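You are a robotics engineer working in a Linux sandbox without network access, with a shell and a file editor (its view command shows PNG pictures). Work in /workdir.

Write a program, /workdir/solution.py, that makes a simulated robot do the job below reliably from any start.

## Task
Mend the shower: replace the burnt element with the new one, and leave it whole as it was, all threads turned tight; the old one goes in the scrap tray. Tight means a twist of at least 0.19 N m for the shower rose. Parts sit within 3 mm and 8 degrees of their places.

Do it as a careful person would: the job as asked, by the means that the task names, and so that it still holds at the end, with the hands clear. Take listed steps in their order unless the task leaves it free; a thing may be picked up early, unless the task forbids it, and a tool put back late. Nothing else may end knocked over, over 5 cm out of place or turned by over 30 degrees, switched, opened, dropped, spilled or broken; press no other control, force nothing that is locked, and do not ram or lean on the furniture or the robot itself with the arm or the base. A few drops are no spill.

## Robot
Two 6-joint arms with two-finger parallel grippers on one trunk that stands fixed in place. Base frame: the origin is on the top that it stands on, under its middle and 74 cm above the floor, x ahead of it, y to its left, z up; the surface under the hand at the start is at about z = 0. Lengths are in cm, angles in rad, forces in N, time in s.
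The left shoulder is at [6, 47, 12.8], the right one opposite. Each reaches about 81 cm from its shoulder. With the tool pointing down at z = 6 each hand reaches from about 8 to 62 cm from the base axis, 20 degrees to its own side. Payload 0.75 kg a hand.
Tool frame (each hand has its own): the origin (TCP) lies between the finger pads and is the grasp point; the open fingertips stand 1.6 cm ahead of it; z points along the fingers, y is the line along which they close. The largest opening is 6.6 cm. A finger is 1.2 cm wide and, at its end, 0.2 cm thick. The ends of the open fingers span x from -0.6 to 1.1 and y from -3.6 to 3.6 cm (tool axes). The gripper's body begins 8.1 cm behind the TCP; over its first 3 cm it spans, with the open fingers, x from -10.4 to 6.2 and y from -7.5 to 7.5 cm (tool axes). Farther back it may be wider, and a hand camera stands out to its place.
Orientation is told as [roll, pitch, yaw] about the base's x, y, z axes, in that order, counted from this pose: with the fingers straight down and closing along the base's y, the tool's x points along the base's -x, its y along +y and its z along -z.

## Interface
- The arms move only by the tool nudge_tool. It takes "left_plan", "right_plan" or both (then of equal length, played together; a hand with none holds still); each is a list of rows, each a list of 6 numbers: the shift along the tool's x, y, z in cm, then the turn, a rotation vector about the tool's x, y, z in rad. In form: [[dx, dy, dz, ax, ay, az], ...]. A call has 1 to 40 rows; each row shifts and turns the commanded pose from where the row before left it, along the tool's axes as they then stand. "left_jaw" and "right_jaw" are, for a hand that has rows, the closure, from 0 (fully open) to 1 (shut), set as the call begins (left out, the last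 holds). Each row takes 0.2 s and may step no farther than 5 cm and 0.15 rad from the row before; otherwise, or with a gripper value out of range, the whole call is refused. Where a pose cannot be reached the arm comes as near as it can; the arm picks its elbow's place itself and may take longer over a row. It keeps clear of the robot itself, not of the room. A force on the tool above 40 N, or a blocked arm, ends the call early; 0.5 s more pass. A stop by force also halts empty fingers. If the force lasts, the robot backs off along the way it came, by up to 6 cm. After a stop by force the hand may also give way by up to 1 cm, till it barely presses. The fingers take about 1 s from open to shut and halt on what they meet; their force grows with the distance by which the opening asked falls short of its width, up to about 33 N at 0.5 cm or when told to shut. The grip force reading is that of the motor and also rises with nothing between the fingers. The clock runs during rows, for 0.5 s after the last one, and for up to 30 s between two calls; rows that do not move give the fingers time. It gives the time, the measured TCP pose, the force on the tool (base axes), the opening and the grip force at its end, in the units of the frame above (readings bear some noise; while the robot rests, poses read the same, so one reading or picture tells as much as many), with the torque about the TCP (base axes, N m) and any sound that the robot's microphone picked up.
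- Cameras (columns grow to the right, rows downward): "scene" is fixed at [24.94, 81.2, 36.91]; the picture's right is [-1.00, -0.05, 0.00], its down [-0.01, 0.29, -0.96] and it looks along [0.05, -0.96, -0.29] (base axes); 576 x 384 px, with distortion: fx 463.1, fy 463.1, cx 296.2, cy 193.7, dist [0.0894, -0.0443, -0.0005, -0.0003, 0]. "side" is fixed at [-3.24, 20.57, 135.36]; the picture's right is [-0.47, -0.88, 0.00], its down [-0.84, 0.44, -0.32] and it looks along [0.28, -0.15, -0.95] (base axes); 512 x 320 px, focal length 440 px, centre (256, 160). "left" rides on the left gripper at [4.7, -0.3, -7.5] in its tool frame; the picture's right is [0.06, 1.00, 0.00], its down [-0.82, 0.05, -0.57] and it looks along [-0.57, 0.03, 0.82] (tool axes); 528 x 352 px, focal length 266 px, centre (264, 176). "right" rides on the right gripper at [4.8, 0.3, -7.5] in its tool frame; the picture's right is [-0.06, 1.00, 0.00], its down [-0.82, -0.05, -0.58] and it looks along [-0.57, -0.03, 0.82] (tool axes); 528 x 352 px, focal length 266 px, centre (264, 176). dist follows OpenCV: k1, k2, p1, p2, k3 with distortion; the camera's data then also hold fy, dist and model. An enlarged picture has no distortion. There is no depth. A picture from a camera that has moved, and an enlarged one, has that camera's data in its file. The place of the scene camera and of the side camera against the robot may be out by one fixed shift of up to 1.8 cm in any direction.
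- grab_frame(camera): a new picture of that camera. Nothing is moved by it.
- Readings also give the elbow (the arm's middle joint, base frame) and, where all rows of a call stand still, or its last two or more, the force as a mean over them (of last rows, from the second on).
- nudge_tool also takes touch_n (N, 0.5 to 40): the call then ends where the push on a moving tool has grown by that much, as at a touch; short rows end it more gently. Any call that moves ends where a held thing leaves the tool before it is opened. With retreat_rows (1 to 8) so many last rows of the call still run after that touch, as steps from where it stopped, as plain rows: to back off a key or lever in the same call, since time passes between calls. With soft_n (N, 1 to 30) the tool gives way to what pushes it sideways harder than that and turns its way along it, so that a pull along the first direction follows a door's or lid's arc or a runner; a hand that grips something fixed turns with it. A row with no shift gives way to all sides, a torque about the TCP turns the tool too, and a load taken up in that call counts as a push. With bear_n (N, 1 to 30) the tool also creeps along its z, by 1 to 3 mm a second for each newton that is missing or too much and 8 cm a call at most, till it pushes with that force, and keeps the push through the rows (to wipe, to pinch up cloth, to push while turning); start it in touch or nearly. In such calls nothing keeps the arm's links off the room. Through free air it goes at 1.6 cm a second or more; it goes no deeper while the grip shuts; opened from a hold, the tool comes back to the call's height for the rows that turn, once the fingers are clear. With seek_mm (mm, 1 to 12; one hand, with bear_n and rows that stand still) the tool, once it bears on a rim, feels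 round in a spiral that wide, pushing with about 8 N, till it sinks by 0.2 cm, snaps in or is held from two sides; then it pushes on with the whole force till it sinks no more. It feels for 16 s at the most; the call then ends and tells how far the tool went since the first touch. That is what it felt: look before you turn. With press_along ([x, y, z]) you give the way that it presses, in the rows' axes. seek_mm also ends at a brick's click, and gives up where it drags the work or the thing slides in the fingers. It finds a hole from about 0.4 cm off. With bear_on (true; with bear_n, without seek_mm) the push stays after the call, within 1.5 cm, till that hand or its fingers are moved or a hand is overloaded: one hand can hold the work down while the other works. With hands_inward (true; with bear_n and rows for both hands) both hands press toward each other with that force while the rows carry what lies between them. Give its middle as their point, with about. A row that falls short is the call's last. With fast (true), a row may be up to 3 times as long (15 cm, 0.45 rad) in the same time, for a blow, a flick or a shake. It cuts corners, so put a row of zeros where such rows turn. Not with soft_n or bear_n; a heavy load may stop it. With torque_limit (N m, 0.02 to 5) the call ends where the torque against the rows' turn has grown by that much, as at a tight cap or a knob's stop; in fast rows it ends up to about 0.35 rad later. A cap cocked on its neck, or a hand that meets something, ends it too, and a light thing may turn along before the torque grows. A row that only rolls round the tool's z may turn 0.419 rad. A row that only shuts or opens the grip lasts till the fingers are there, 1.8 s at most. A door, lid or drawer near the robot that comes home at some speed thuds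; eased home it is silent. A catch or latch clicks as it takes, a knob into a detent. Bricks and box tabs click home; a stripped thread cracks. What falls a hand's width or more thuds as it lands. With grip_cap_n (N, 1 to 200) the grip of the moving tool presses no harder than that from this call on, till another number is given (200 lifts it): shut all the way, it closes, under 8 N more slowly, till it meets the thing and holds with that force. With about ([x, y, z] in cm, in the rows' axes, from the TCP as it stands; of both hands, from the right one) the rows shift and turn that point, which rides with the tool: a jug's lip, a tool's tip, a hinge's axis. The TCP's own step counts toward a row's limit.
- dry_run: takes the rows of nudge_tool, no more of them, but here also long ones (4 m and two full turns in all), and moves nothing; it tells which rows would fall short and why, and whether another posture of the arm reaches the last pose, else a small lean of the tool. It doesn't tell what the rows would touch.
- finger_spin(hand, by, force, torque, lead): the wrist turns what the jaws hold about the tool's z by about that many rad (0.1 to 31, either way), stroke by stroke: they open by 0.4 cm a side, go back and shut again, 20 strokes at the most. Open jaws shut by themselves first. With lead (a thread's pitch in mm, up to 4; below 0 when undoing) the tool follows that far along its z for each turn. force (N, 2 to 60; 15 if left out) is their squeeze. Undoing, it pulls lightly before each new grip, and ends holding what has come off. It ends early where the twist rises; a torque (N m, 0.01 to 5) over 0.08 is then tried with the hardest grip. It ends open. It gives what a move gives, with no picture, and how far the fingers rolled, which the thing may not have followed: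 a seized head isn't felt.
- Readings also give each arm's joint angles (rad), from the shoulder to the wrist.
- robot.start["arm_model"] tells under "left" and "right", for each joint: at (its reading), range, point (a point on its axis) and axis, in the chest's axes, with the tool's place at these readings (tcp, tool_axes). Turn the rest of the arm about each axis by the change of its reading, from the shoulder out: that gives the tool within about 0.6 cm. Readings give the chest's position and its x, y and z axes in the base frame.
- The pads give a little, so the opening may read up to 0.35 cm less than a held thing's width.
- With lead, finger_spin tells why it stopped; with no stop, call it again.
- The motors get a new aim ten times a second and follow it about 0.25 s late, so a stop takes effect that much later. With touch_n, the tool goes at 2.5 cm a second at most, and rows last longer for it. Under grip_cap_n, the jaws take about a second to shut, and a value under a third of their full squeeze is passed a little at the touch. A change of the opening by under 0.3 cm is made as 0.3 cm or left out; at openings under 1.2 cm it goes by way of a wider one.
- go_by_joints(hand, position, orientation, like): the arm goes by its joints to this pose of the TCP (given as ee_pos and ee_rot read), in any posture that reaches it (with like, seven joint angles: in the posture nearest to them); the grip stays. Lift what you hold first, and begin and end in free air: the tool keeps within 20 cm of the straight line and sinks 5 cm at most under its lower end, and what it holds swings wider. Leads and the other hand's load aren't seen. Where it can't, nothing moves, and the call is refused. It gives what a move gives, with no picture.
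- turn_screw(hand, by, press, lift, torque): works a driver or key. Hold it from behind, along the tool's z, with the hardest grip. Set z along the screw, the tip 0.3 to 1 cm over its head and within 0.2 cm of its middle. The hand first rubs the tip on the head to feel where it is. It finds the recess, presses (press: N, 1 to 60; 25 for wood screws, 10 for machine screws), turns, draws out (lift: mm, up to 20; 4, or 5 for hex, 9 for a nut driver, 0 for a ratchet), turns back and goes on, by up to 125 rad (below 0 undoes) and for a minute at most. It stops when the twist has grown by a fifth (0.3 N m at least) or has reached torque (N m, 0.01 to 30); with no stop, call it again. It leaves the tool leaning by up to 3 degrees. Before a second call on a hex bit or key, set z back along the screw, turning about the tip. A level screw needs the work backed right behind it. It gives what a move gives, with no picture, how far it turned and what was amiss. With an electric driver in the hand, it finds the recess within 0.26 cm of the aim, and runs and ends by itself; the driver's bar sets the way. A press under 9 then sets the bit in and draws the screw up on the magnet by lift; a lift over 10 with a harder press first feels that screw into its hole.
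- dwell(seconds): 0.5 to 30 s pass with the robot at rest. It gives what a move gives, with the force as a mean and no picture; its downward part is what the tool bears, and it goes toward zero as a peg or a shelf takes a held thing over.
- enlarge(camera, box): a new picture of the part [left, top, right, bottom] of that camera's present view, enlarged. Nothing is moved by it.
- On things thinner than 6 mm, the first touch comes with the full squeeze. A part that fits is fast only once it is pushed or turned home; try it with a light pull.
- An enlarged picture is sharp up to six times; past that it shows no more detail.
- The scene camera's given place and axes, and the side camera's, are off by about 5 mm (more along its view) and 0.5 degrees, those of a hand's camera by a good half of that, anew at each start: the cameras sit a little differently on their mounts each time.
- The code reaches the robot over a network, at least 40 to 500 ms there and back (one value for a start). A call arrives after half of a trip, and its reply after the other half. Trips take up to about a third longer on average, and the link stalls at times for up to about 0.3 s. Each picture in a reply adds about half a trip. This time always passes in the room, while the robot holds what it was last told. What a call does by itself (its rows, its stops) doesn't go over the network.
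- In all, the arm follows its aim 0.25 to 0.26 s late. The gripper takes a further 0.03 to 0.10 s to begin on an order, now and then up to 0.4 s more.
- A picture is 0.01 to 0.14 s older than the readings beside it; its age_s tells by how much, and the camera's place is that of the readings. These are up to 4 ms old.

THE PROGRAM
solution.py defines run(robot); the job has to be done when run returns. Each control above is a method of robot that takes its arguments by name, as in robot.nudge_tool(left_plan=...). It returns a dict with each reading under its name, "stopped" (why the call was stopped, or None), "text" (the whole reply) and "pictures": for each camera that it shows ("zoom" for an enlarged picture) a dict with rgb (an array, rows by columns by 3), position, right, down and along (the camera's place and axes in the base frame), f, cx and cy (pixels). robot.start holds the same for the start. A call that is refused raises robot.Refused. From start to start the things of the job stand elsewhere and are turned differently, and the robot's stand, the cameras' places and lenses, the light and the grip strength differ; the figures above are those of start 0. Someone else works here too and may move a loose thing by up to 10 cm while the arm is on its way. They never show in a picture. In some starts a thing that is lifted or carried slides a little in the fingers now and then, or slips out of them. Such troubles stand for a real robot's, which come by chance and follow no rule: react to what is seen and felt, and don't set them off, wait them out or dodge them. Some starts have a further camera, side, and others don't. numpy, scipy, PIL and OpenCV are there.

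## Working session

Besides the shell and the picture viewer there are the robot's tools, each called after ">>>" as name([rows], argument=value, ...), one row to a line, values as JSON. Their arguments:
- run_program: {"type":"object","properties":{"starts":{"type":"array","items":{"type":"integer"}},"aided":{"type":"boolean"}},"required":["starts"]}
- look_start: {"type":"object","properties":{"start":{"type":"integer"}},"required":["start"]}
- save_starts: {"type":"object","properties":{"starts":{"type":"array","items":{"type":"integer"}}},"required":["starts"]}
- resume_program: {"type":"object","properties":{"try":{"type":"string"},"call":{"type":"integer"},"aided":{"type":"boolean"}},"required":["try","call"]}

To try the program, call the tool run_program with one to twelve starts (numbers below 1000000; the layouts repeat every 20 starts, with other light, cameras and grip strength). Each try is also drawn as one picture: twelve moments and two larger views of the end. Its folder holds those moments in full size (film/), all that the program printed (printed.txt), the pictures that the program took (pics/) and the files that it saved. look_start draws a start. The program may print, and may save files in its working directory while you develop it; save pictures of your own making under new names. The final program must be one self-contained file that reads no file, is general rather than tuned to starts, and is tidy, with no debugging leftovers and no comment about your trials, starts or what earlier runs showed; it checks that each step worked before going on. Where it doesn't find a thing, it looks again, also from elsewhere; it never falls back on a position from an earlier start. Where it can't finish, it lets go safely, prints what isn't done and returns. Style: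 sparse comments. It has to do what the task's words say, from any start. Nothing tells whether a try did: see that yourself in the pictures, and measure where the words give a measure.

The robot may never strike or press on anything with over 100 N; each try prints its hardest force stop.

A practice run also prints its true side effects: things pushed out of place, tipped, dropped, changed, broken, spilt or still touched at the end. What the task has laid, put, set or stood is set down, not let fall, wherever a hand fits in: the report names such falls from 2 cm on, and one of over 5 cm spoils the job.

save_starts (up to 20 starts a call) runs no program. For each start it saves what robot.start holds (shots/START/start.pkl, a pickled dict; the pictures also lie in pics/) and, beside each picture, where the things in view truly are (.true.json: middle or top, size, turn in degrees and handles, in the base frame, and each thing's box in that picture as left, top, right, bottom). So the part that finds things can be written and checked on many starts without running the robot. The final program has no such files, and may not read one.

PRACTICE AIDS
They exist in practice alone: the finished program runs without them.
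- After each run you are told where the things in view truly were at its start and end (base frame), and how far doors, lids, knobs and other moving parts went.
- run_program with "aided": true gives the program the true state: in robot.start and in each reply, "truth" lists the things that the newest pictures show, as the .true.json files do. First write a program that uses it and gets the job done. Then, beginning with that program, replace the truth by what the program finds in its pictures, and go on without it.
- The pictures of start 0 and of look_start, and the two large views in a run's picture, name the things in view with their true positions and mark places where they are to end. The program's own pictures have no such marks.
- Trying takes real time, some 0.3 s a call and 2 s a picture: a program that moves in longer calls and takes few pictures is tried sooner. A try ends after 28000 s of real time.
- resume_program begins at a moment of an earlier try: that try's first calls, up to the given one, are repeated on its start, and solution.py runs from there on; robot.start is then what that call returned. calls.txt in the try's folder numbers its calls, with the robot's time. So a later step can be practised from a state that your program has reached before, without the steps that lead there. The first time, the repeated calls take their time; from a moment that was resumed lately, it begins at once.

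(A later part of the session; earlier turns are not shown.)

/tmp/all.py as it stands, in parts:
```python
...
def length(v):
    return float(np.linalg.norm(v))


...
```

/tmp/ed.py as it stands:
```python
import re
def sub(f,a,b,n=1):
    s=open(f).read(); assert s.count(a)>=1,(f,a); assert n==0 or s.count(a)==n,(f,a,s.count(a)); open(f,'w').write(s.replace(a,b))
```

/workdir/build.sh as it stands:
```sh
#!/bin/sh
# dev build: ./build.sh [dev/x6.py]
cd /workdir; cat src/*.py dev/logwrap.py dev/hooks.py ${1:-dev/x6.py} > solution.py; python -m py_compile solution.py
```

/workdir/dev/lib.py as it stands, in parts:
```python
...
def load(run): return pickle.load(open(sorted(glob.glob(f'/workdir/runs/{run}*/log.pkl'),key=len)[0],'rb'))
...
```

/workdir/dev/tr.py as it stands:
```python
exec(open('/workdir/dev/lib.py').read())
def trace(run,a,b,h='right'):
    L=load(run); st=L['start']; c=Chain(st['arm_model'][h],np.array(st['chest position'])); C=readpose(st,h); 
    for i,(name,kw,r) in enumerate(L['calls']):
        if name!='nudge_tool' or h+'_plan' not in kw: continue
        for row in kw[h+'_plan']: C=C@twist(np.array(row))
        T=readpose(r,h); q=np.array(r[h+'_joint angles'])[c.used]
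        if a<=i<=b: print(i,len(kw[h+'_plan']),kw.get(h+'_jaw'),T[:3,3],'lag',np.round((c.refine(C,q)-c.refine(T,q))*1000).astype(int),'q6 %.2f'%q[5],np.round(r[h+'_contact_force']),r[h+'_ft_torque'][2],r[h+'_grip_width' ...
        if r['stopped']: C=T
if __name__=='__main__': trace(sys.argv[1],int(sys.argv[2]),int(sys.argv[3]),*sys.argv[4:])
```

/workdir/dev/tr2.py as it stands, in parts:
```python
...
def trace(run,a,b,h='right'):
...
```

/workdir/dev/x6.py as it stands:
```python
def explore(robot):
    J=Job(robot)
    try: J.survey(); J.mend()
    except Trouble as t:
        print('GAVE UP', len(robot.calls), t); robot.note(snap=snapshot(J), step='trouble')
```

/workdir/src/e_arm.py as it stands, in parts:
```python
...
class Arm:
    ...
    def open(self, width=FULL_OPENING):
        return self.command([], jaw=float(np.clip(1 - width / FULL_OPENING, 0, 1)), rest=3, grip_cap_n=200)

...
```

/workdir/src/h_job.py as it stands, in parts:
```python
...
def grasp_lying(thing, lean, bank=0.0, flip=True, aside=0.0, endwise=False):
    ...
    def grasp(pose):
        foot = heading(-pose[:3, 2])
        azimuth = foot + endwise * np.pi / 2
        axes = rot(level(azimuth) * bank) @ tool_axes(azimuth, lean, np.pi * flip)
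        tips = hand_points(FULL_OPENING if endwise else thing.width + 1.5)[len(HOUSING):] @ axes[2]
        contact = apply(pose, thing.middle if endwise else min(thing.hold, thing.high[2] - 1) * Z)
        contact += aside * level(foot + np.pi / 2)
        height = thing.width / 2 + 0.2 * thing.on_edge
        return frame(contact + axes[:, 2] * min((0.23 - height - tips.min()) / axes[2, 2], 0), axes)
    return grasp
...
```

View /workdir/pics/m.png

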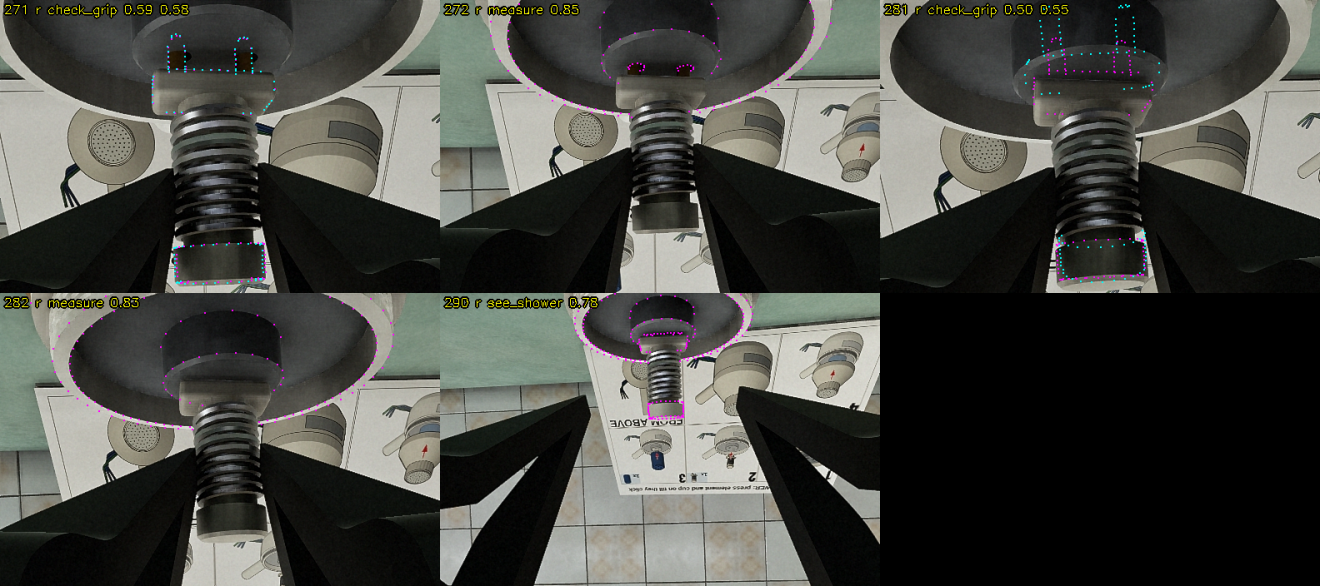

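```bash
cd /workdir; cat > /tmp/tdep.py <<'E'
exec(open('/workdir/dev/lib.py').read())
rows=[]
for d in sorted(glob.glob('/workdir/runs/04[12]_*')+glob.glob('/workdir/runs/03[35]_*')):
    rn=d.split('/')[3]; T=open(d+'/trace.txt').read().split('\n'); L=load(rn)
    G=[(n['n'],n['held'][1]) for n in L['notes'] if n.get('tag')=='measure' and n['held'] and n['held'][0]=='new element']
    if not G: continue
    def depth(g):
        a=g[:3,2]; p=g[:3,3]; tip=np.array([0.1,0,1.6]); v=tip-p; s=v@a; r=v-s*a
        return length(r)*np.sign(r[2]), s
    i=next(i for i,l in enumerate(T) if '> force right' in l and L['calls'][int(l.split()[0])][2]['right_grip_width']<2.5); n=int(T[i].split()[0])
    lost='TROUBLE' in next(x for x in T[i+1:] if '< force' in x or 'TROUBLE' in x)
    g=[g for k,g in G if k<=n]
    rows.append((round(depth(g[-2])[0],2),round(depth(g[0])[0],2),round(depth(g[-2])[1],2),rn[-3:],'LOST' if lost else ''))
for r in sorted(rows): print(*r,end=' ; ')
E
python /tmp/tdep.py
```

```text
-0.1 -0.12 2.45 533 LOST ; -0.08 -0.11 2.13 213  ; -0.08 0.1 2.91 509 LOST ; -0.04 0.01 2.33 519  ; -0.01 0.04 2.29 514  ; 0.05 0.06 2.1 217  ; 0.11 0.11 2.02 206  ; 0.13 0.14 2.11 536  ; 0.14 0.15 2.11 537  ; 0.15 0.14 1.47 207  ; 0.15 0.2 1.97 524  ; 0.16 0.21 2.12 221  ; 0.17 0.22 2.22 214  ; 0.18 0.16 2.05 532  ; 0.19 0.1 2.26 523  ; 0.19 0.13 2.01 209  ; 0.19 0.21 1.93 535  ; 0.19 0.38 2.21 228  ; 0.22 0.24 1.9 t35  ; 0.22 0.29 2.13 520  ; 0.23 0.21 2.07 219  ; 0.25 0.25 1.95 507  ; 0.29 0.26 2.2 512  ; 0.3 0.23 1.9 516  ; 0.31 0.19 1.89 506  ; 0.31 0.32 1.86 212  ; 0.33 0.31 1.8 511  ; 0.33 0.37 2.14 538  ; 0.34 0.35 2.2 515  ; 0.34 0.4 2.18 200  ; 0.35 0.37 2.06 229  ; 0.39 0.39 2.16 510  ; 0.39 0.41 2.03 218  ; 0.41 0.63 2.28 508  ; 0.42 0.41 2.14 513  ; 0.44 0.36 2.17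 211  ; 0.44 0.44 2.26 204  ; 0.45 0.41 2.06 525  ; 0.48 0.44 2.01 529  ; 0.48 0.51 2.16 216  ; 0.49 0.46 2.1 210  ; 0.49 0.7 2.28 201  ; 0.52 0.49 2.18 203  ; 0.53 0.52 2.16 215  ; 0.55 0.52 2.05 202  ; 0.59 0.59 2.02 205  ; 0.65 0.65 2.11 521  ; 
```

```bash
cd /workdir; python - <<'E'
import sys; sys.path.insert(0,'/tmp')
from ed import sub
sub('src/h_job.py',"min((0.23 - height - tips.min())","min((0.12 - height - tips.min())")
E
./build.sh; rm -rf keep/src_043; cp -r src keep/src_043
```

```text
(no output)
```

>>> run_program(starts=[542,544,546,547,548,549,550,553,554,556,559,569], aided=true)

```text
start 542: the program ran to its end; ended at 743 s after 397 calls; force stops 0; side effects: none; picture: runs/044_start542/film.png
truly, at the start (base frame, cm): new element middle [21.1, -10.2, 1.0], turned 51.0 degrees; shower rose middle [36.5, -15.0, 11.1], turned -90.0 degrees; shower scrap top [36.5, 18.0, 0.4], turned -90.0 degrees; slotted block middle [35.0, 2.0, 0.8], turned -90.0 degrees; scrap tray middle [36.5, 18.0, 1.5], turned -90.0 degrees; shower leaflet middle [65.7, -21.7, 13.3], turned -88.0 degrees
truly, at the end (base frame, cm): new element middle [36.5, -15.0, 10.5], turned 89.0 degrees; shower rose middle [36.5, -15.0, 11.1], turned 53.0 degrees; burnt element middle [36.2, 17.7, 1.6], turned 139.0 degrees; shower scrap top [36.5, 18.0, 0.4], turned -90.0 degrees; scrap tray middle [36.5, 18.0, 1.5], turned -90.0 degrees; slotted block middle [35.0, 2.0, 0.8], turned -90.0 degrees; shower leaflet middle [65.7, -21.7, 13.3], turned -88.0 degrees
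real 694 s

start 544: the program ran to its end; ended at 851 s after 428 calls; force stops 0; side effects: none; picture: runs/044_start544/film.png
truly, at the start (base frame, cm): new element middle [29.3, -6.2, 1.0], turned 88.0 degrees; shower rose middle [36.5, -15.0, 11.1], turned -90.0 degrees; shower scrap top [36.5, 18.0, 0.4], turned -90.0 degrees; slotted block middle [35.0, 2.0, 0.8], turned -90.0 degrees; scrap tray middle [36.5, 18.0, 1.5], turned -90.0 degrees; shower leaflet middle [63.3, -10.7, 13.3], turned -95.0 degrees
truly, at the end (base frame, cm): new element middle [36.5, -15.0, 10.5], turned 90.0 degrees; shower rose middle [36.5, -15.0, 11.1], turned 139.0 degrees; burnt element middle [37.2, 18.5, 1.4], turned -135.0 degrees; shower scrap top [36.5, 18.0, 0.4], turned -90.0 degrees; scrap tray middle [36.5, 18.0, 1.5], turned -90.0 degrees; slotted block middle [35.0, 2.0, 0.8], turned -90.0 degrees
real 775 s

start 546: the program ran to its end; ended at 683 s after 450 calls; force stops 0; side effects: none; picture: runs/044_start546/film.png
truly, at the start (base frame, cm): new element middle [20.6, -7.5, 1.0], turned 35.0 degrees; shower rose middle [36.5, -15.0, 11.1], turned -90.0 degrees; shower scrap top [36.5, 18.0, 0.4], turned -90.0 degrees; slotted block middle [35.0, 2.0, 0.8], turned -90.0 degrees; scrap tray middle [36.5, 18.0, 1.5], turned -90.0 degrees; shower leaflet middle [61.2, -24.0, 13.3], turned -103.0 degrees
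truly, at the end (base frame, cm): new element middle [36.5, -15.0, 10.5], turned 89.0 degrees; shower rose middle [36.5, -15.0, 11.1], turned 69.0 degrees; burnt element middle [36.4, 17.5, 1.6], turned 139.0 degrees; shower scrap top [36.5, 18.0, 0.4], turned -90.0 degrees; scrap tray middle [36.5, 18.0, 1.5], turned -90.0 degrees; shower leaflet middle [61.2, -24.0, 13.3], turned -103.0 degrees; slotted block middle [35.0, 2.0, 0.8], turned -90.0 degrees
trouble: lost the rose 349
real 658 s

start 547: the program ran to its end; ended at 668 s after 418 calls; force stops 0; side effects: none; picture: runs/044_start547/film.png
truly, at the start (base frame, cm): new element middle [42.3, 4.9, 1.0], turned -92.0 degrees; shower rose middle [36.5, -15.0, 11.1], turned -90.0 degrees; shower scrap top [36.5, 18.0, 0.4], turned -90.0 degrees; slotted block middle [35.0, 2.0, 0.8], turned -90.0 degrees; scrap tray middle [36.5, 18.0, 1.5], turned -90.0 degrees; shower leaflet middle [62.0, -11.8, 13.3], turned -95.0 degrees
truly, at the end (base frame, cm): new element middle [36.5, -15.0, 10.5], turned 91.0 degrees; shower rose middle [36.5, -15.0, 11.1], turned 84.0 degrees; burnt element middle [36.9, 17.9, 1.4], turned -138.0 degrees; shower scrap top [36.5, 18.0, 0.4], turned -90.0 degrees; scrap tray middle [36.5, 18.0, 1.5], turned -90.0 degrees; slotted block middle [35.0, 2.0, 0.8], turned -90.0 degrees
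trouble: lost the cup 242
trouble: something is in the way of the right hand 277
real 644 s

start 548: the program ran to its end; ended at 705 s after 435 calls; force stops 0; side effects: none; picture: runs/044_start548/film.png
truly, at the start (base frame, cm): new element middle [45.8, 1.1, 1.0], turned 77.0 degrees; shower rose middle [36.5, -15.0, 11.1], turned -90.0 degrees; shower scrap top [36.5, 18.0, 0.4], turned -90.0 degrees; slotted block middle [35.0, 2.0, 0.8], turned -90.0 degrees; shower leaflet middle [63.3, -21.2, 13.3], turned -95.0 degrees; scrap tray middle [36.5, 18.0, 1.5], turned -90.0 degrees
truly, at the end (base frame, cm): new element middle [36.5, -15.0, 10.5], turned 90.0 degrees; heating cup middle [36.5, -15.0, 10.7], turned -90.0 degrees; shower rose middle [36.5, -15.0, 11.1], turned 90.0 degrees; burnt element middle [36.8, 18.6, 1.4], turned -136.0 degrees; shower scrap top [36.5, 18.0, 0.4], turned -90.0 degrees; scrap tray middle [36.5, 18.0, 1.5], turned -90.0 degrees; slotted block middle [35.0, 2.0, 0.8], turned -90.0 degrees; shower leaflet middle [63.3, -21.2, 13.3], turned -95.0 degrees
real 671 s

start 549: the program ran to its end; ended at 704 s after 447 calls; force stops 0; side effects: none; picture: runs/044_start549/film.png
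truly, at the start (base frame, cm): new element middle [35.0, -5.0, 1.0], turned 99.0 degrees; shower rose middle [36.5, -15.0, 11.1], turned -90.0 degrees; shower scrap top [36.5, 18.0, 0.4], turned -90.0 degrees; slotted block middle [35.0, 2.0, 0.8], turned -90.0 degrees; shower leaflet middle [62.8, -19.8, 13.3], turned -86.0 degrees; scrap tray middle [36.5, 18.0, 1.5], turned -90.0 degrees
truly, at the end (base frame, cm): new element middle [36.5, -15.0, 10.5], turned 91.0 degrees; shower rose middle [36.5, -15.0, 11.1], turned 84.0 degrees; burnt element middle [37.4, 18.2, 1.4], turned -138.0 degrees; shower scrap top [36.5, 18.0, 0.4], turned -90.0 degrees; scrap tray middle [36.5, 18.0, 1.5], turned -90.0 degrees; slotted block middle [35.0, 2.0, 0.8], turned -90.0 degrees; shower leaflet middle [62.8, -19.8, 13.3], turned -86.0 degrees
real 704 s

start 550: the program ran to its end; ended at 670 s after 415 calls; force stops 0; side effects: none; picture: runs/044_start550/film.png
truly, at the start (base frame, cm): new element middle [16.1, -8.9, 1.0], turned 127.0 degrees; shower rose middle [31.5, -10.0, 11.1], turned -90.0 degrees; shower scrap top [31.5, 23.0, 0.4], turned -90.0 degrees; slotted block middle [30.0, 7.0, 0.8], turned -90.0 degrees; shower leaflet middle [56.6, -14.6, 13.3], turned -98.0 degrees; scrap tray middle [31.5, 23.0, 1.5], turned -90.0 degrees
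truly, at the end (base frame, cm): new element middle [31.5, -10.0, 10.5], turned 86.0 degrees; shower rose middle [31.5, -10.0, 11.1], turned 79.0 degrees; burnt element middle [32.6, 23.6, 1.4], turned -137.0 degrees; shower scrap top [31.5, 23.0, 0.4], turned -90.0 degrees; scrap tray middle [31.5, 23.0, 1.5], turned -90.0 degrees; slotted block middle [30.0, 7.0, 0.8], turned -90.0 degrees; shower leaflet middle [56.6, -14.6, 13.3], turned -98.0 degrees
real 641 s

start 553: the program ran to its end; ended at 660 s after 423 calls; force stops 0; side effects: none; picture: runs/044_start553/film.png
truly, at the start (base frame, cm): new element middle [25.4, 0.1, 1.0], turned 127.0 degrees; shower rose middle [36.5, -15.0, 11.1], turned -90.0 degrees; shower scrap top [36.5, 18.0, 0.4], turned -90.0 degrees; slotted block middle [35.0, 2.0, 0.8], turned -90.0 degrees; scrap tray middle [36.5, 18.0, 1.5], turned -90.0 degrees; shower leaflet middle [64.3, -5.1, 13.3], turned -86.0 degrees
truly, at the end (base frame, cm): new element middle [36.5, -15.0, 10.5], turned 91.0 degrees; heating cup middle [36.5, -15.0, 10.7], turned -96.0 degrees; shower rose middle [36.5, -15.0, 11.1], turned 86.0 degrees; burnt element middle [36.2, 17.7, 1.6], turned 138.0 degrees; shower scrap top [36.5, 18.0, 0.4], turned -90.0 degrees; scrap tray middle [36.5, 18.0, 1.5], turned -90.0 degrees; slotted block middle [35.0, 2.0, 0.8], turned -90.0 degrees
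real 645 s

start 554: the program ran to its end; ended at 748 s after 468 calls; force stops 0; side effects: none; picture: runs/044_start554/film.png
truly, at the start (base frame, cm): new element middle [12.2, -5.7, 1.0], turned 169.0 degrees; shower rose middle [26.5, -5.0, 11.1], turned -90.0 degrees; shower scrap top [26.5, 28.0, 0.4], turned -90.0 degrees; slotted block middle [25.0, 12.0, 0.8], turned -90.0 degrees; scrap tray middle [26.5, 28.0, 1.5], turned -90.0 degrees; shower leaflet middle [55.5, -1.6, 13.3], turned -90.0 degrees
truly, at the end (base frame, cm): new element middle [26.5, -5.0, 10.5], turned 91.0 degrees; shower rose middle [26.5, -5.0, 11.1], turned -10.0 degrees; burnt element middle [26.5, 27.4, 1.6], turned 142.0 degrees; scrap tray middle [26.5, 28.0, 1.5], turned -90.0 degrees; slotted block middle [25.0, 12.0, 0.8], turned -90.0 degrees
trouble: lost the new element 203
real 718 s

start 556: the program ran to its end; ended at 671 s after 433 calls; force stops 0; side effects: none; picture: runs/044_start556/film.png
truly, at the start (base frame, cm): new element middle [34.4, -5.5, 1.0], turned 100.0 degrees; shower rose middle [36.5, -15.0, 11.1], turned -90.0 degrees; shower scrap top [36.5, 18.0, 0.4], turned -90.0 degrees; slotted block middle [35.0, 2.0, 0.8], turned -90.0 degrees; scrap tray middle [36.5, 18.0, 1.5], turned -90.0 degrees; shower leaflet middle [66.6, -17.4, 13.3], turned -88.0 degrees
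truly, at the end (base frame, cm): new element middle [36.5, -15.0, 10.5], turned 90.0 degrees; shower rose middle [36.5, -15.0, 11.1], turned 90.0 degrees; burnt element middle [36.8, 17.6, 1.6], turned 138.0 degrees; shower scrap top [36.5, 18.0, 0.4], turned -90.0 degrees; scrap tray middle [36.5, 18.0, 1.5], turned -90.0 degrees; slotted block middle [35.0, 2.0, 0.8], turned -90.0 degrees
real 639 s

start 559: the program ran to its end; ended at 689 s after 406 calls; force stops 0; side effects: none; picture: runs/044_start559/film.png
truly, at the start (base frame, cm): new element middle [29.1, 1.4, 1.0], turned -1.0 degrees; shower rose middle [36.5, -5.0, 11.1], turned -90.0 degrees; shower scrap top [36.5, 28.0, 0.4], turned -90.0 degrees; slotted block middle [35.0, 12.0, 0.8], turned -90.0 degrees; scrap tray middle [36.5, 28.0, 1.5], turned -90.0 degrees; shower leaflet middle [61.5, 1.8, 13.3], turned -84.0 degrees
truly, at the end (base frame, cm): new element middle [36.5, -5.0, 10.5], turned 90.0 degrees; heating cup middle [36.5, -5.0, 10.7], turned -97.0 degrees; shower rose middle [36.5, -5.0, 11.1], turned 58.0 degrees; burnt element middle [37.0, 28.5, 1.4], turned -124.0 degrees; shower scrap top [36.5, 28.0, 0.4], turned -90.0 degrees; scrap tray middle [36.5, 28.0, 1.5], turned -90.0 degrees; slotted block middle [35.0, 12.0, 0.8], turned -90.0 degrees
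real 652 s

start 569: the program ran to its end; ended at 667 s after 432 calls; force stops 0; side effects: none; picture: runs/044_start569/film.png
truly, at the start (base frame, cm): new element middle [35.0, -5.0, 1.0], turned 99.0 degrees; shower rose middle [36.5, -15.0, 11.1], turned -90.0 degrees; shower scrap top [36.5, 18.0, 0.4], turned -90.0 degrees; slotted block middle [35.0, 2.0, 0.8], turned -90.0 degrees; shower leaflet middle [62.8, -19.8, 13.3], turned -86.0 degrees; scrap tray middle [36.5, 18.0, 1.5], turned -90.0 degrees
truly, at the end (base frame, cm): new element middle [36.5, -15.0, 10.5], turned 89.0 degrees; shower rose middle [36.5, -15.0, 11.1], turned 88.0 degrees; burnt element middle [37.0, 18.8, 1.4], turned -137.0 degrees; shower scrap top [36.6, 17.9, 0.4], turned -90.0 degrees; scrap tray middle [36.6, 17.9, 1.5], turned -90.0 degrees; slotted block middle [35.0, 2.0, 0.8], turned -90.0 degrees; shower leaflet middle [62.8, -19.8, 13.3], turned -86.0 degrees
real 643 s
```

```bash
cd /workdir && ls && cat build.sh && wc -l src/*.py && python dev/tr.py runs/044_start547 236 284 2>&1 | cut -c1-260 | head -120
```

```text
__pycache__
build.sh
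dev
keep
pics
res.sh
runs
shots
solution.py
src
start0
#!/bin/sh
# dev build: ./build.sh [dev/x6.py]
cd /workdir; cat src/*.py dev/logwrap.py dev/hooks.py ${1:-dev/x6.py} > solution.py; python -m py_compile solution.py
  119 src/a_geom.py
  275 src/b_view.py
  148 src/c_shapes.py
   71 src/d_chain.py
   78 src/d_room.py
  324 src/e_arm.py
   84 src/f_things.py
  253 src/g_bench.py
  573 src/h_job.py
 1925 total
Traceback (most recent call last):
  File "/workdir/dev/tr.py", line 10, in <module>
    if __name__=='__main__': trace(sys.argv[1],int(sys.argv[2]),int(sys.argv[3]),*sys.argv[4:])
                             ~~~~~^^^^^^^^^^^^^^^^^^^^^^^^^^^^^^^^^^^^^^^^^^^^^^^^^^^^^^^^^^^^^
  File "/workdir/dev/tr.py", line 3, in trace
    L=load(run); st=L['start']; c=Chain(st['arm_model'][h],np.array(st['chest position'])); C=readpose(st,h);
  File "<string>", line 5, in load
IndexError: list index out of range
```

```bash
cd /workdir && cat dev/tr.py; ls runs/044_start547; sed -n 230,290p runs/044_start547/trace.txt | cut -c1-260
```

```text
exec(open('/workdir/dev/lib.py').read())
def trace(run,a,b,h='right'):
    L=load(run); st=L['start']; c=Chain(st['arm_model'][h],np.array(st['chest position'])); C=readpose(st,h); 
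    for i,(name,kw,r) in enumerate(L['calls']):
        if name!='nudge_tool' or h+'_plan' not in kw: continue
        for row in kw[h+'_plan']: C=C@twist(np.array(row))
        T=readpose(r,h); q=np.array(r[h+'_joint angles'])[c.used]
        if a<=i<=b: print(i,len(kw[h+'_plan']),kw.get(h+'_jaw'),T[:3,3],'lag',np.round((c.refine(C,q)-c.refine(T,q))*1000).astype(int),'q6 %.2f'%q[5],np.round(r[h+'_contact_force']),r[h+'_ft_torque'][2],r[h+'_grip_width'],r.get('heard') or '',(r['stopped'] or '')[:300])
        if r['stopped']: C=T
if __name__=='__main__': trace(sys.argv[1],int(sys.argv[2]),int(sys.argv[3]),*sys.argv[4:])
calls.txt
film
film.png
log.pkl
pics
printed.txt
solution.py
trace.txt
```

```bash
cd /workdir && cat src/h_job.py
```

```text
# ---------------------------------------------------------------- handling

BACK = frame(-4.5 * Z)
CUP_LEAN, PULL_LEAN, PICK_LEAN = 0.35, 0.87, 0.6
ELEMENT_TOP = PEDESTAL_TOP + CORE[-1][1]


def grasp_upright(height, azimuth, lean):
    """A grasp of a standing thing at this height above its foot."""
    return lambda pose: frame(apply(pose, height * Z), turn_onto(Z, pose[:3, 2]) @ tool_axes(azimuth, lean))


def grasp_lying(thing, lean, bank=0.0, flip=True, aside=0.0, endwise=False):
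    """A grasp of a lying thing, leaning toward its foot, with the fingertips just above what it lies on."""
    def grasp(pose):
        foot = heading(-pose[:3, 2])
        azimuth = foot + endwise * np.pi / 2
        axes = rot(level(azimuth) * bank) @ tool_axes(azimuth, lean, np.pi * flip)
        tips = hand_points(FULL_OPENING if endwise else thing.width + 1.5)[len(HOUSING):] @ axes[2]
        contact = apply(pose, thing.middle if endwise else min(thing.hold, thing.high[2] - 1) * Z)
        contact += aside * level(foot + np.pi / 2)
        height = thing.width / 2 + 0.2 * thing.on_edge
        return frame(contact + axes[:, 2] * min((0.12 - height - tips.min()) / axes[2, 2], 0), axes)
    return grasp


class Handler(Bench):
    """Picks, carries, sets down, pulls out and pushes home."""

    def take(self, arm, thing, grasp, opening=FULL_OPENING):
        """Goes to the thing, looks once more, and shuts the fingers on it."""
        self.use(arm).travel(grasp(thing.pose) @ BACK)
        if thing in self.seated:
            self.see_shower(arm)
        elif not self.spot(arm, thing, [[thing.pose]], 1.5, 0.55):
            raise Lost(thing)
        pose = grasp(thing.pose)
        if opening < FULL_OPENING:
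            arm.open(opening)
        for stop, stride in ((pose @ frame(-2.2 * Z), 1.2), (pose, 0.8)):
            if arm.slide(stop, stride):
                arm.settle(stop, 0.11, 4)
            self.check_down(arm, stop)
        self.shut_on(arm, thing)

    def check_down(self, arm, pose):
        """If the hand has stayed above this pose, notes an obstacle under it and backs off."""
        if arm.pose[2, 3] > pose[2, 3] + 0.8:
            points = arm.body(arm.q, arm.opening)[0]
            lowest = points[points[:, 2] < points[:, 2].min() + 0.6]
            self.room.solids[f'snag {len(self.room.solids)}'] = cloud(lowest, 0.5)
            arm.slide(arm.pose @ BACK, 1.2)
            raise Trouble(f'something is in the way of the {arm.hand} hand')

    def shut_on(self, arm, thing):
        grip = inv(arm.pose) @ thing.pose
        endwise = abs(grip[1, 2]) > 0.7
        least, most = (thing.high[2], thing.size[2]) if endwise else (thing.width, thing.width)
        if not least - 0.5 < arm.shut() < most + 0.25:
            self.let_go(arm, 1.2)
            raise Lost(thing)
        grip[1, 3] -= apply(grip, thing.middle if endwise else thing.hold * Z)[1]
        arm.held, thing.grip = thing, grip
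        self.record(thing, None)

    def loosen(self, arm, by=FULL_OPENING):
        if arm.held:
            self.record(arm.held, arm.pose @ arm.held.grip)
        arm.held = None
        arm.open(arm.opening + by)

    def let_go(self, arm, by=FULL_OPENING):
        """Opens the fingers by this much, draws back along them, and opens them fully."""
        self.loosen(arm, by)
        arm.slide(arm.pose @ BACK, 1.2)
        arm.open()

    def lift(self, arm, height):
        arm.slide(shifted(arm.pose, height * Z))
        self.check_grip(arm)

    def check_grip(self, arm):
        """Measures how the thing sits in the fingers, in which it may have slid or swung."""
        thing = arm.held
        view = arm.look(apply(arm.pose @ thing.grip, thing.points), 6)
        spread = [0.4] * 3 + [0.06, 0.06, 0.001 if thing.round else 0.1]
        fit = locate(view, thing.shape, [arm.pose @ thing.grip], 1.0, spread)
        if fit.support < (0.8 if thing.round else 0.65):
            swung = [arm.pose @ frame(axes=rot(Y * swing)) @ thing.grip for swing in (0.15, -0.15, 0.35, -0.35)]
            slid = [arm.pose @ frame((x, 0, z)) @ thing.grip for x in (-0.3, 0, 0.3) for z in (-0.5, 0, 0.5)]
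            others = [fit_outline(view, thing.shape, pose, spread, WIDE_REACHES) for pose in slid if thing.round]
            other = max(others + [locate(view, thing.shape, swung, 1.5, spread)], key=lambda other: other.support)
            fit = other if other.support > fit.support + 0.12 else fit
        if fit.support > 0.5:
            thing.grip = inv(arm.pose) @ fit.pose
        return fit.support > 0.5

    def holding_at(self, arm, pose):
        """The tool's pose that puts what it holds in this pose."""
        return pose @ inv(arm.held.grip)

    def set_down(self, arm, pose):
        """Sets what the hand holds on the table in this pose, and lets go."""
        self.use(arm).travel(shifted(self.holding_at(arm, pose), 2.5 * Z))
        if arm.held.round:
            self.check_grip(arm)
        arm.slide(shifted(self.holding_at(arm, pose), -0.15 * Z), 0.9)
        self.check_down(arm, self.holding_at(arm, pose))
        self.let_go(arm, 1.6)

    def free_places(self, near, least, roomy):
        """Places on the table with at least that much room round them, roomy ones not far from near first."""
        places = lattice((12, -46, 0), (50, 24, 0), 2)[::2]
        room = self.table.room_around()(places)
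        for name in ['leaflet', 'body'] + [thing.name for thing in self.things if thing.pose is not None]:
            room = np.minimum(room, self.room.solids[name](places + Z))
        merit = np.minimum(room, roomy) - 0.2 * np.linalg.norm(places - near, axis=1)
        return [places[i] for i in np.argsort(-merit) if room[i] > least]

    def park(self, arm):
        """Sets the held thing on a free spot beside the shower: the rose and the cup upright, an element flat."""
        thing = self.use(arm).held
        axes = (arm.pose @ thing.grip)[:3, :3]
        rest = frame(axes=turn_onto(axes[:, 2], Z) @ axes)
        if not thing.round:
            rest = thing.laid(turn_onto(axes[:, 2], level(heading(axes[:, 2] + arm.pose[:3, 2] / 4))) @ axes)
        for turn in (0, 0.8, -0.8, 1.6, -1.6, 3.1):
            for place in self.free_places(apply(self.shower, -20 * Y), thing.high[0] + 2, thing.high[0] + 7):
                pose = frame(place, rot(Z * turn)) @ rest
                if all(arm.reaches(shifted(self.holding_at(arm, pose), z * Z), 1, 0.3, but=['table']) for z in (0, 6)):
                    return self.set_down(arm, pose)
        raise Trouble(f'no room to set the {thing.name} down')

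    def can_take(self, arm, thing, pose, gap, margin, opening=None):
        clear = dict(opening=opening or thing.width + 1.5, but=['table', 'left', 'right', thing.name])
        return arm.reaches(pose, gap, margin, **clear) and arm.reaches(pose @ BACK, gap, margin, **clear)

    def plain_grasp(self, thing):
        """The arm, grasp and opening that pick a lying thing with the most room."""
        choices = []
        kinds = [(False, thing.width + 1.5, 0)] + [(False, thing.width + 0.8, aside) for aside in (0, 0.25, -0.25)]
        kinds += [(True, FULL_OPENING, aside) for aside in (0, 0.25, -0.25) if not thing.round]
        for arm, flip, lean, bank, (endwise, opening, aside) in itertools.product(
                (self.right, self.left), (0, 1), (0, 0.2, -0.2, 0.4, -0.4), (0, 0.2, -0.2), kinds):
            grasp = grasp_lying(thing, lean, bank, flip, aside, endwise)
            if not (endwise and bank) and self.can_take(arm, thing, grasp(thing.pose), None, 0.05):
                q = arm.joints_for(grasp(thing.pose))
                gap = arm.gap(q, opening, ['table', 'left', 'right', thing.name])
                merit = (2 * min(gap, 0.8) + 2 * min(arm.chain.margin(q), 0.4) + 0.3 * (arm is self.right)
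                         + 0.3 * (not endwise) * (opening - thing.width) - 0.5 * abs(lean) - 2 * abs(bank) - abs(aside))
                choices.append((merit, arm, grasp, opening))
        if not choices:
            raise Trouble(f'the {thing.name} is out of reach')
        return max(choices, key=lambda choice: choice[0])[1:]

    def relay(self, thing, taker, lean):
        """Lays a lying thing where the taker can pick it with this lean, or else at all."""
        arm, grasp, opening = self.plain_grasp(thing)
        middle, grip = apply(thing.pose, thing.middle), inv(grasp(thing.pose)) @ thing.pose
        flat = thing.laid(thing.pose[:3, :3])
        places = self.free_places(middle, thing.size.max() / 2 + 1.5, 9)
        demands = (lean, 2, 0.35, 0.95), (lean, 1.3, 0.22, 0.7), (0, 2, 0.2, 0)
        turns = sorted(np.arange(-5, 7) * np.pi / 6, key=abs)
        for (wanted, gap, margin, elbow), place, turn in itertools.product(demands, places, turns):
            pose = frame(place, rot(Z * turn)) @ flat
            if (self.can_take(taker, thing, grasp_lying(thing, wanted)(pose), gap, margin)
                    and self.can_take(arm, thing, pose @ inv(grip), 1.3, 0.1)
                    and arm.joints_for(pose @ inv(grip))[2] > elbow):
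                break
        else:
            raise Trouble(f'no place to lay the {thing.name}')
        self.take(arm, thing, grasp, opening)
        arm.slide(shifted(arm.pose, 3.5 * Z))
        self.set_down(arm, pose)
        self.confirm(thing, arm)

    def confirm(self, thing, arm):
        """Looks how a thing has come to rest where it was let go."""
        if not self.inspect(thing, thing.last_seen, 2, [arm]):
            raise Lost(thing)
        return True

    def tip_flat(self, thing):
        """Takes an element by its ends and rolls it off the edge of its foot, if there is room for that."""
        for arm, sense, flip in itertools.product((self.right, self.left), (1, -1), (0, 1)):
            first, last = (grasp_lying(thing, sense * lean, 0, flip, endwise=True) for lean in (-0.35, 0.5))
            if all(self.can_take(arm, thing, grasp(thing.pose), 0.8, 0.1, FULL_OPENING) for grasp in (first, last)):
                rolled = shifted(last(thing.pose), 0.3 * Z)
                self.take(arm, thing, first)
                arm.slide(shifted(arm.pose, 0.8 * Z))
                arm.slide(shifted(rolled, 0.5 * Z), 2)
                arm.slide(rolled)
                self.let_go(arm)
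                return self.confirm(thing, arm)
        return False

    def pick_lying(self, arm, thing, lean):
        """Picks a lying thing with the fingers leaning toward its foot, after laying it to suit if need be."""
        grasp = grasp_lying(thing, lean)
        for gap, margin in ((0.8, 0.12), (0.8, 0.12), (0.5, 0.08), (0.3, 0.05), (0.3, 0.05)):
            if thing is self.new and thing.on_edge:
                if self.tip_flat(thing):
                    continue
            elif self.can_take(arm, thing, grasp(thing.pose), gap, margin):
                self.take(arm, thing, grasp, thing.width + 1.5)
                return self.lift(arm, 4)
            self.relay(thing, arm, lean)
        raise Trouble(f'the {thing.name} cannot be picked up')

    def pull(self, arm, steps):
        """Pulls straight up, harder step by step; tells whether the hand rose."""
        start = arm.pose[2, 3]
        for _ in range(steps):
            going = arm.shift(0.35 * Z)
            if arm.pose[2, 3] > start + 0.55:
                return True
            if not going:
                break
        arm.ease()
        return False

    def force(self, arm, direction, done):
        """Presses harder step by step, with no sideways load, until done() holds."""
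        for step, pace in ((3, 0.1), (6, 0.3), (14, 1.0)):
            for _ in range(int(33 / step)):
                if done() or not arm.push(direction * step, pace):
                    break
            if done():
                return True
            arm.ease()
        return False

    def pull_out(self, arm, clear):
        """Pulls the held part out of its seat, straight up by clear."""
        part, start = arm.held, arm.pose
        if not (self.pull(arm, 9) or self.force(arm, Z, lambda: arm.pose[2, 3] > start[2, 3] + 0.7)):
            self.let_go(arm, 1.5)
            raise Trouble(f'the {part.name} does not come out')
        self.seated.remove(part)
        risen = arm.pose[2, 3] - start[2, 3]
        for height in (risen + 0.3, max(clear, risen + 0.6)):
            arm.slide(shifted(start, height * Z))
        self.check_grip(arm)

    def measure(self, arm, seat):
        """How the held part stands off its seat, from fresh pictures of both."""
        self.check_grip(arm)
        self.see_shower(arm, arm.look(apply(self.shower, ring(5.3, NECK_TOP, 16)[:, :3])))
        return offset(seat, arm.pose @ arm.held.grip)

    def enter(self, arm, seat, heights, mouth, within):
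        """Brings the held part down over its seat and into it, mouth being the height at which it enters."""
        def over(height):
            return self.holding_at(arm, shifted(seat, height * Z))

        self.use(arm).travel(over(heights[0]))
        for height in heights:
            arm.slide(over(height))
            self.measure(arm, seat)
        for _ in range(10):
            for _ in range(3):
                arm.settle(over(mouth + 0.22), 0.8 * within, 8)
                if length(self.measure(arm, seat)[:2]) < within:
                    break
            arm.slide(over(mouth - 0.5), 0.4)
            if self.measure(arm, seat)[2] < mouth - 0.25:
                arm.slide(over(0.15), 0.3)
                return
            arm.slide(shifted(arm.pose, 0.35 * Z))
        raise Trouble(f'the {arm.held.name} does not go into its seat')

    def fit(self, arm, seat, heights, mouth, within):
        """Puts the held part in its seat and pushes till it snaps, or till the hand creeps aside as it jams."""
        part = arm.held
        arm.sound = None
        self.enter(arm, seat, heights, mouth, within)
        if arm.sound == 'pop' and self.seated:
            self.seated[-1].done = False
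            raise Trouble(f'the {self.seated[-1].name} came loose')
        arm.sound = None
        start, creep = arm.pose[:2, 3], 0.6 if part.round else 0.3
        self.force(arm, -Z, lambda: arm.sound == 'snap' or length(arm.pose[:2, 3] - start) > creep)
        arm.ease(0.6)
        off = self.measure(arm, seat)
        self.let_go(arm, 1.5)
        self.seated.append(part)
        self.record_shower()
        part.done = arm.sound == 'snap' and abs(off[2]) < 0.3
        if not part.done:
            raise Trouble(f'the {part.name} did not snap home')


# ---------------------------------------------------------------- the job

STROKE, PITCH, TURNS, TRIES = 2.7, 0.2, 3.05, 9
TIGHT, HOME = 0.38, 0.56  # twists as read, in N m; they include the wrist's friction


class Job(Handler):
    undone = 0.0  # the turns by which the rose is unscrewed

    def over_cup(self, arm):
        """The pose in which the held rose is clear above the cup, leaning no more than the reach asks for."""
        place = apply(self.shower, (FLOOR + CUP[-1][1] + self.rose.hold + 2) * Z)
        for lean in (0, 0.1, 0.2, 0.3):
            pose = frame(place, tool_axes(arm.facing(place), lean))
            if arm.reaches(pose, margin=0.3):
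                return pose
        raise Trouble('the shower is out of reach')

    def rose_over(self, arm, height):
        """The tool's pose that holds the rose upright at this height above its seat."""
        axes = (arm.pose @ self.rose.grip)[:3, :3]
        return self.holding_at(arm, frame(apply(self.shower, (SEAT + height) * Z), turn_onto(axes[:, 2], Z) @ axes))

    def grip_rose(self, arm, roll):
        """Rolls the open hand to this angle and takes the rose by its knob."""
        rose = self.rose
        arm.roll_to(roll)
        self.record(rose, shifted(self.shower @ rose.seat, np.clip(self.undone, 0, TURNS) * PITCH * Z))
        arm.settle(frame(apply(rose.pose, rose.hold * Z), turn_onto(arm.pose[:3, 2], -Z) @ arm.pose[:3, :3]), 0.12, 5)
        self.shut_on(arm, rose)

    def turn_rose(self, arm, roll, **options):
        start = arm.roll
        free = arm.roll_to(roll, **options)
        self.undone -= (arm.roll - start) / (2 * np.pi)
        return free

    def take_rose_off(self):
        arm, rose = self.use(self.right), self.rose
        above = grasp_upright(rose.hold + self.undone * PITCH, arm.facing(rose.pose[:3, 3]), 0)(self.shower @ rose.seat)
        arm.travel(above @ frame(-3.5 * Z))
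        self.see_shower(arm)
        arm.slide(above)
        self.see_shower(arm)
        for _ in range(8):
            self.grip_rose(arm, STROKE)
            self.turn_rose(arm, -STROKE)
            if self.undone > TURNS and self.pull(arm, 4):
                break
            arm.ease()
            self.loosen(arm)
        else:
            raise Trouble('the rose does not come off')
        self.seated.remove(rose)
        self.undone = TURNS
        arm.slide(self.rose_over(arm, 3))
        arm.roll_to(0)
        self.check_grip(arm)
        arm.slide(self.over_cup(arm))
        self.park(arm)

    def cup_grasp(self):
        return grasp_upright(self.cup.hold, self.right.facing(self.shower[:3, 3]), CUP_LEAN)

    def take_cup_off(self):
        self.take(self.right, self.cup, self.cup_grasp())
        self.pull_out(self.right, ELEMENT_TOP - FLOOR + 1.5)
        self.park(self.right)

    def in_tray(self, thing):
        place = apply(inv(self.tray.pose) @ thing.pose, thing.middle)
        return bool(in_box(place, TRAY[0] + [1, 1, -1], TRAY[1] - [1, 1, 0]))

    def over_tray(self, arm):
        """The tool's pose that lays the held element on the tray's floor, as flat as the hand allows."""
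        thing, place = arm.held, self.tray.pose[:3, 3]
        body = apply(thing.grip, lattice((-0.6, -1.3, -PIN_LENGTH), (0.6, 1.3, CORE[-1][1]), 9))
        lowest, middle = np.vstack([body, hand_points(3.3)[len(HOUSING):]]), apply(thing.grip, thing.middle)
        turns = [tool_axes(arm.facing(place) + swing, lean)
                 for swing in (0, 0.5, -0.5, 1, -1, 1.6, -1.6) for lean in (-0.45, -0.3, 0, 0.3)]
        poses = [frame([*(place - axes @ middle)[:2], TRAY_FLOOR + 0.1 - (lowest @ axes[2]).min()], axes)
                 for axes in turns]
        for pose in sorted(poses, key=lambda pose: round(apply(pose, middle)[2], 1)):
            if all(arm.reaches(shifted(pose, z * Z), 1, 0.1, but=['table', 'unseen', self.tray.name]) for z in (0, 8)):
                return pose
        raise Trouble('the scrap tray is out of reach')

    def check_tray(self, arm):
        if not self.inspect(self.tray, self.tray.last_seen, 2, [arm]):
            self.find(self.tray)

    def scrap_burnt(self):
        arm, burnt = self.left, self.burnt
        if self.tray.pose is None:
            self.find(self.tray)
        if burnt in self.seated:
            middle = apply(self.shower, 9 * Z)
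            if self.visit(arm, middle, 20, arm.facing(middle), 1.1):
                self.see_shower(arm)
            self.take(arm, burnt, grasp_upright(burnt.hold + 0.5, arm.facing(middle), PULL_LEAN), 4.2)
            self.pull_out(arm, 3.5)
        elif not self.in_tray(burnt):
            self.pick_lying(arm, burnt, 0.3)
        if arm.held:
            self.check_tray(arm)
            self.check_grip(arm)
            pose = self.over_tray(arm)
            self.use(arm).travel(shifted(pose, 8 * Z))
            arm.slide(pose, 1.5)
            self.let_go(arm, 1.5)
            self.check_tray(arm)
        burnt.done = self.in_tray(burnt)
        if not burnt.done:
            raise Lost(burnt)

    def fit_new(self):
        arm, new = self.right, self.new
        ahead = level(arm.facing(self.shower[:3, 3]))
        if new in self.seated:
            azimuth = heading(self.shower[:3, 0] * (self.shower[:3, 0] @ ahead))
            self.take(arm, new, grasp_upright(new.hold, azimuth, np.pi / 2 - PICK_LEAN), 3.4)
            self.pull_out(arm, 3.5)
        else:
            if new.pose is None:
                self.find(new)
            self.pick_lying(arm, new, PICK_LEAN)
        seats = [self.shower @ new.seat @ frame(axes=rot(Z * turn)) for turn in (0, np.pi)]
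        seat = max(seats, key=lambda seat: self.holding_at(arm, seat)[:3, 2] @ ahead)
        self.fit(arm, seat, (3.5, 1.8), PIN_LENGTH, 0.075)

    def stand_up(self, thing):
        if not thing.upright:
            self.pick_lying(self.right, thing, PICK_LEAN)
            self.park(self.right)

    def put_cup_back(self):
        arm, cup = self.right, self.cup
        self.stand_up(cup)
        self.take(arm, cup, self.cup_grasp())
        self.lift(arm, 3)
        self.fit(arm, self.shower @ cup.seat, (ELEMENT_TOP - FLOOR + 1.5, 4, 2.3), PEDESTAL_TOP - FLOOR, 0.1)

    def start_thread(self, arm):
        """Lowers the held rose over the cup onto the thread."""
        arm.travel(self.over_cup(arm))
        self.check_grip(arm)
        arm.sound = None
        arm.slide(self.rose_over(arm, 3))
        self.check_grip(arm)
        self.see_shower(arm)
        arm.roll_to(-STROKE)
        arm.settle(self.rose_over(arm, 3), 0.15, 3)
        arm.slide(self.rose_over(arm, 1.5))
        self.check_grip(arm)
        arm.settle(self.rose_over(arm, 1.5), 0.11, 6)
        arm.slide(self.rose_over(arm, 0.7), 0.4)
        arm.push(-5 * Z)
        self.seated.append(self.rose)
        self.undone = TURNS

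    def turns_freely(self, arm, roll):
        return self.turn_rose(arm, roll, pace=0.6, torque_limit=0.2) and arm.torque[2] < 0.25

    def tighten(self, arm):
        """Turns on in small steps till the rose comes to its stop; tells whether it is tight."""
        for _ in range(45):
            arm.command([arm.aim + np.eye(6)[5] * 0.012 * arm.chain.roll_sense], rest=3)
            if arm.torque[2] > HOME:
                break
        return arm.torque[2] > TIGHT

    def put_rose_back(self):
        arm, rose = self.right, self.rose
        self.stand_up(rose)
        self.take(arm, rose, grasp_upright(rose.hold, arm.facing(rose.pose[:3, 3]), 0))
        self.lift(arm, 3)
        self.start_thread(arm)
        while all(self.turns_freely(arm, roll) for roll in (0, STROKE)):
            arm.ease()
            self.loosen(arm)
            if self.undone < -2:
                self.undone = TURNS
                raise Trouble('the thread of the rose does not take')
            self.grip_rose(arm, -STROKE)
        cocked = self.undone > 0.6
        tight = not cocked and self.tighten(arm)
        self.let_go(arm)
        self.undone = max(self.undone, 0)
        self.record_shower()
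        self.cup.done = arm.sound != 'pop'
        rose.done = tight and self.cup.done and self.rose_sits(arm)
        if not rose.done:
            raise Trouble('the rose is not tight on its seat')

    def rose_sits(self, arm):
        """Whether a picture shows the rose down on the shower's body."""
        middle, seat = apply(self.shower, 8 * Z), self.rose.seat
        for swing in (0, 0.5, -0.5):
            if self.visit(arm, middle, 24, arm.facing(middle) + swing, 1.0):
                view = arm.look()
                self.see_shower(arm, view)
                base = fit_outline(view, BASE_SHAPE + ROSE_SHAPE.blank().at(seat), self.shower, [0.1] * 3 + [0.005] * 3)
                rose = locate(view, ROSE_SHAPE, [base.pose @ seat], 1, [0.1, 0.1, 0.5, 0.05, 0.05, 0.001])
                off = offset(base.pose @ seat, rose.pose)
                if rose.support > 0.6 and abs(off[2]) < 0.3 and length(off[3:5]) < 0.08:
                    return True
        return False

    def next_step(self):
        """The step that is due, as the things stand."""
        for part, step in ((self.rose, self.take_rose_off), (self.cup, self.take_cup_off)):
            if part in self.seated and not part.done:
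                return step
        steps = ((self.burnt, self.scrap_burnt), (self.new, self.fit_new),
                 (self.cup, self.put_cup_back), (self.rose, self.put_rose_back))
        return next((step for part, step in steps if not part.done), None)

    def free_hands(self):
        for arm in (self.left, self.right):
            if arm.held in self.seated:
                self.let_go(arm, 1.5)
                self.record_shower()
            elif arm.held:
                load = apply(arm.pose @ arm.held.grip, arm.held.points)
                top = max([NECK_TOP] + [part.seat[2, 3] + part.high[2] for part in self.seated])
                if self.over_shower(load.mean(0), 3):
                    arm.slide(shifted(arm.pose, max(top + 2 - load[:, 2].min(), 0) * Z))
                self.park(arm)
            elif arm.opening < FULL_OPENING - 0.3:
                self.let_go(arm, 0)

    def regain(self, thing):
        """Finds a lost thing; one that stands in the shower counts as seated, though not fast."""
        if thing in self.seated:
            self.seated.remove(thing)
        self.find(thing)
        if thing.upright and self.over_shower(thing.pose[:3, 3], -2):
            self.seated.append(thing)

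    def mend(self):
        lost = None
        for troubles_left in range(TRIES, -1, -1):
            try:
                self.free_hands()
                if lost:
                    self.regain(lost)
                    lost = None
                while self.next_step():
                    self.next_step()()
                return self.rest(self.right)
            except Trouble as trouble:
                lost = getattr(trouble, 'thing', lost)
                if not troubles_left:
                    raise

    def give_up(self):
        """Sets down what the hands hold, if need be right where they are, and sends them home."""
        ignoring = contextlib.suppress(Trouble, self.right.robot.Refused)
        with ignoring:
            self.free_hands()
        for arm in sorted((self.left, self.right), key=lambda arm: arm is not self.busy):
            with ignoring:
                if arm.held:
                    arm.slide(shifted(arm.pose, -arm.pose[2, 3] * Z))
                    self.let_go(arm, 1.5)
                self.rest(arm)


def run(robot):
    job = Job(robot)
    try:
        job.survey()
        job.mend()
    except (Trouble, robot.Refused) as trouble:
        job.give_up()
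        missing = [part.name for part in (job.burnt, job.new, job.cup, job.rose) if not part.done]
        print(f'Stopped: {trouble}. Not put where it belongs: {", ".join(missing) or "nothing"}.')
    else:
        print('The new element is in, the shower is closed and tight, and the burnt element is in the scrap tray.')
```

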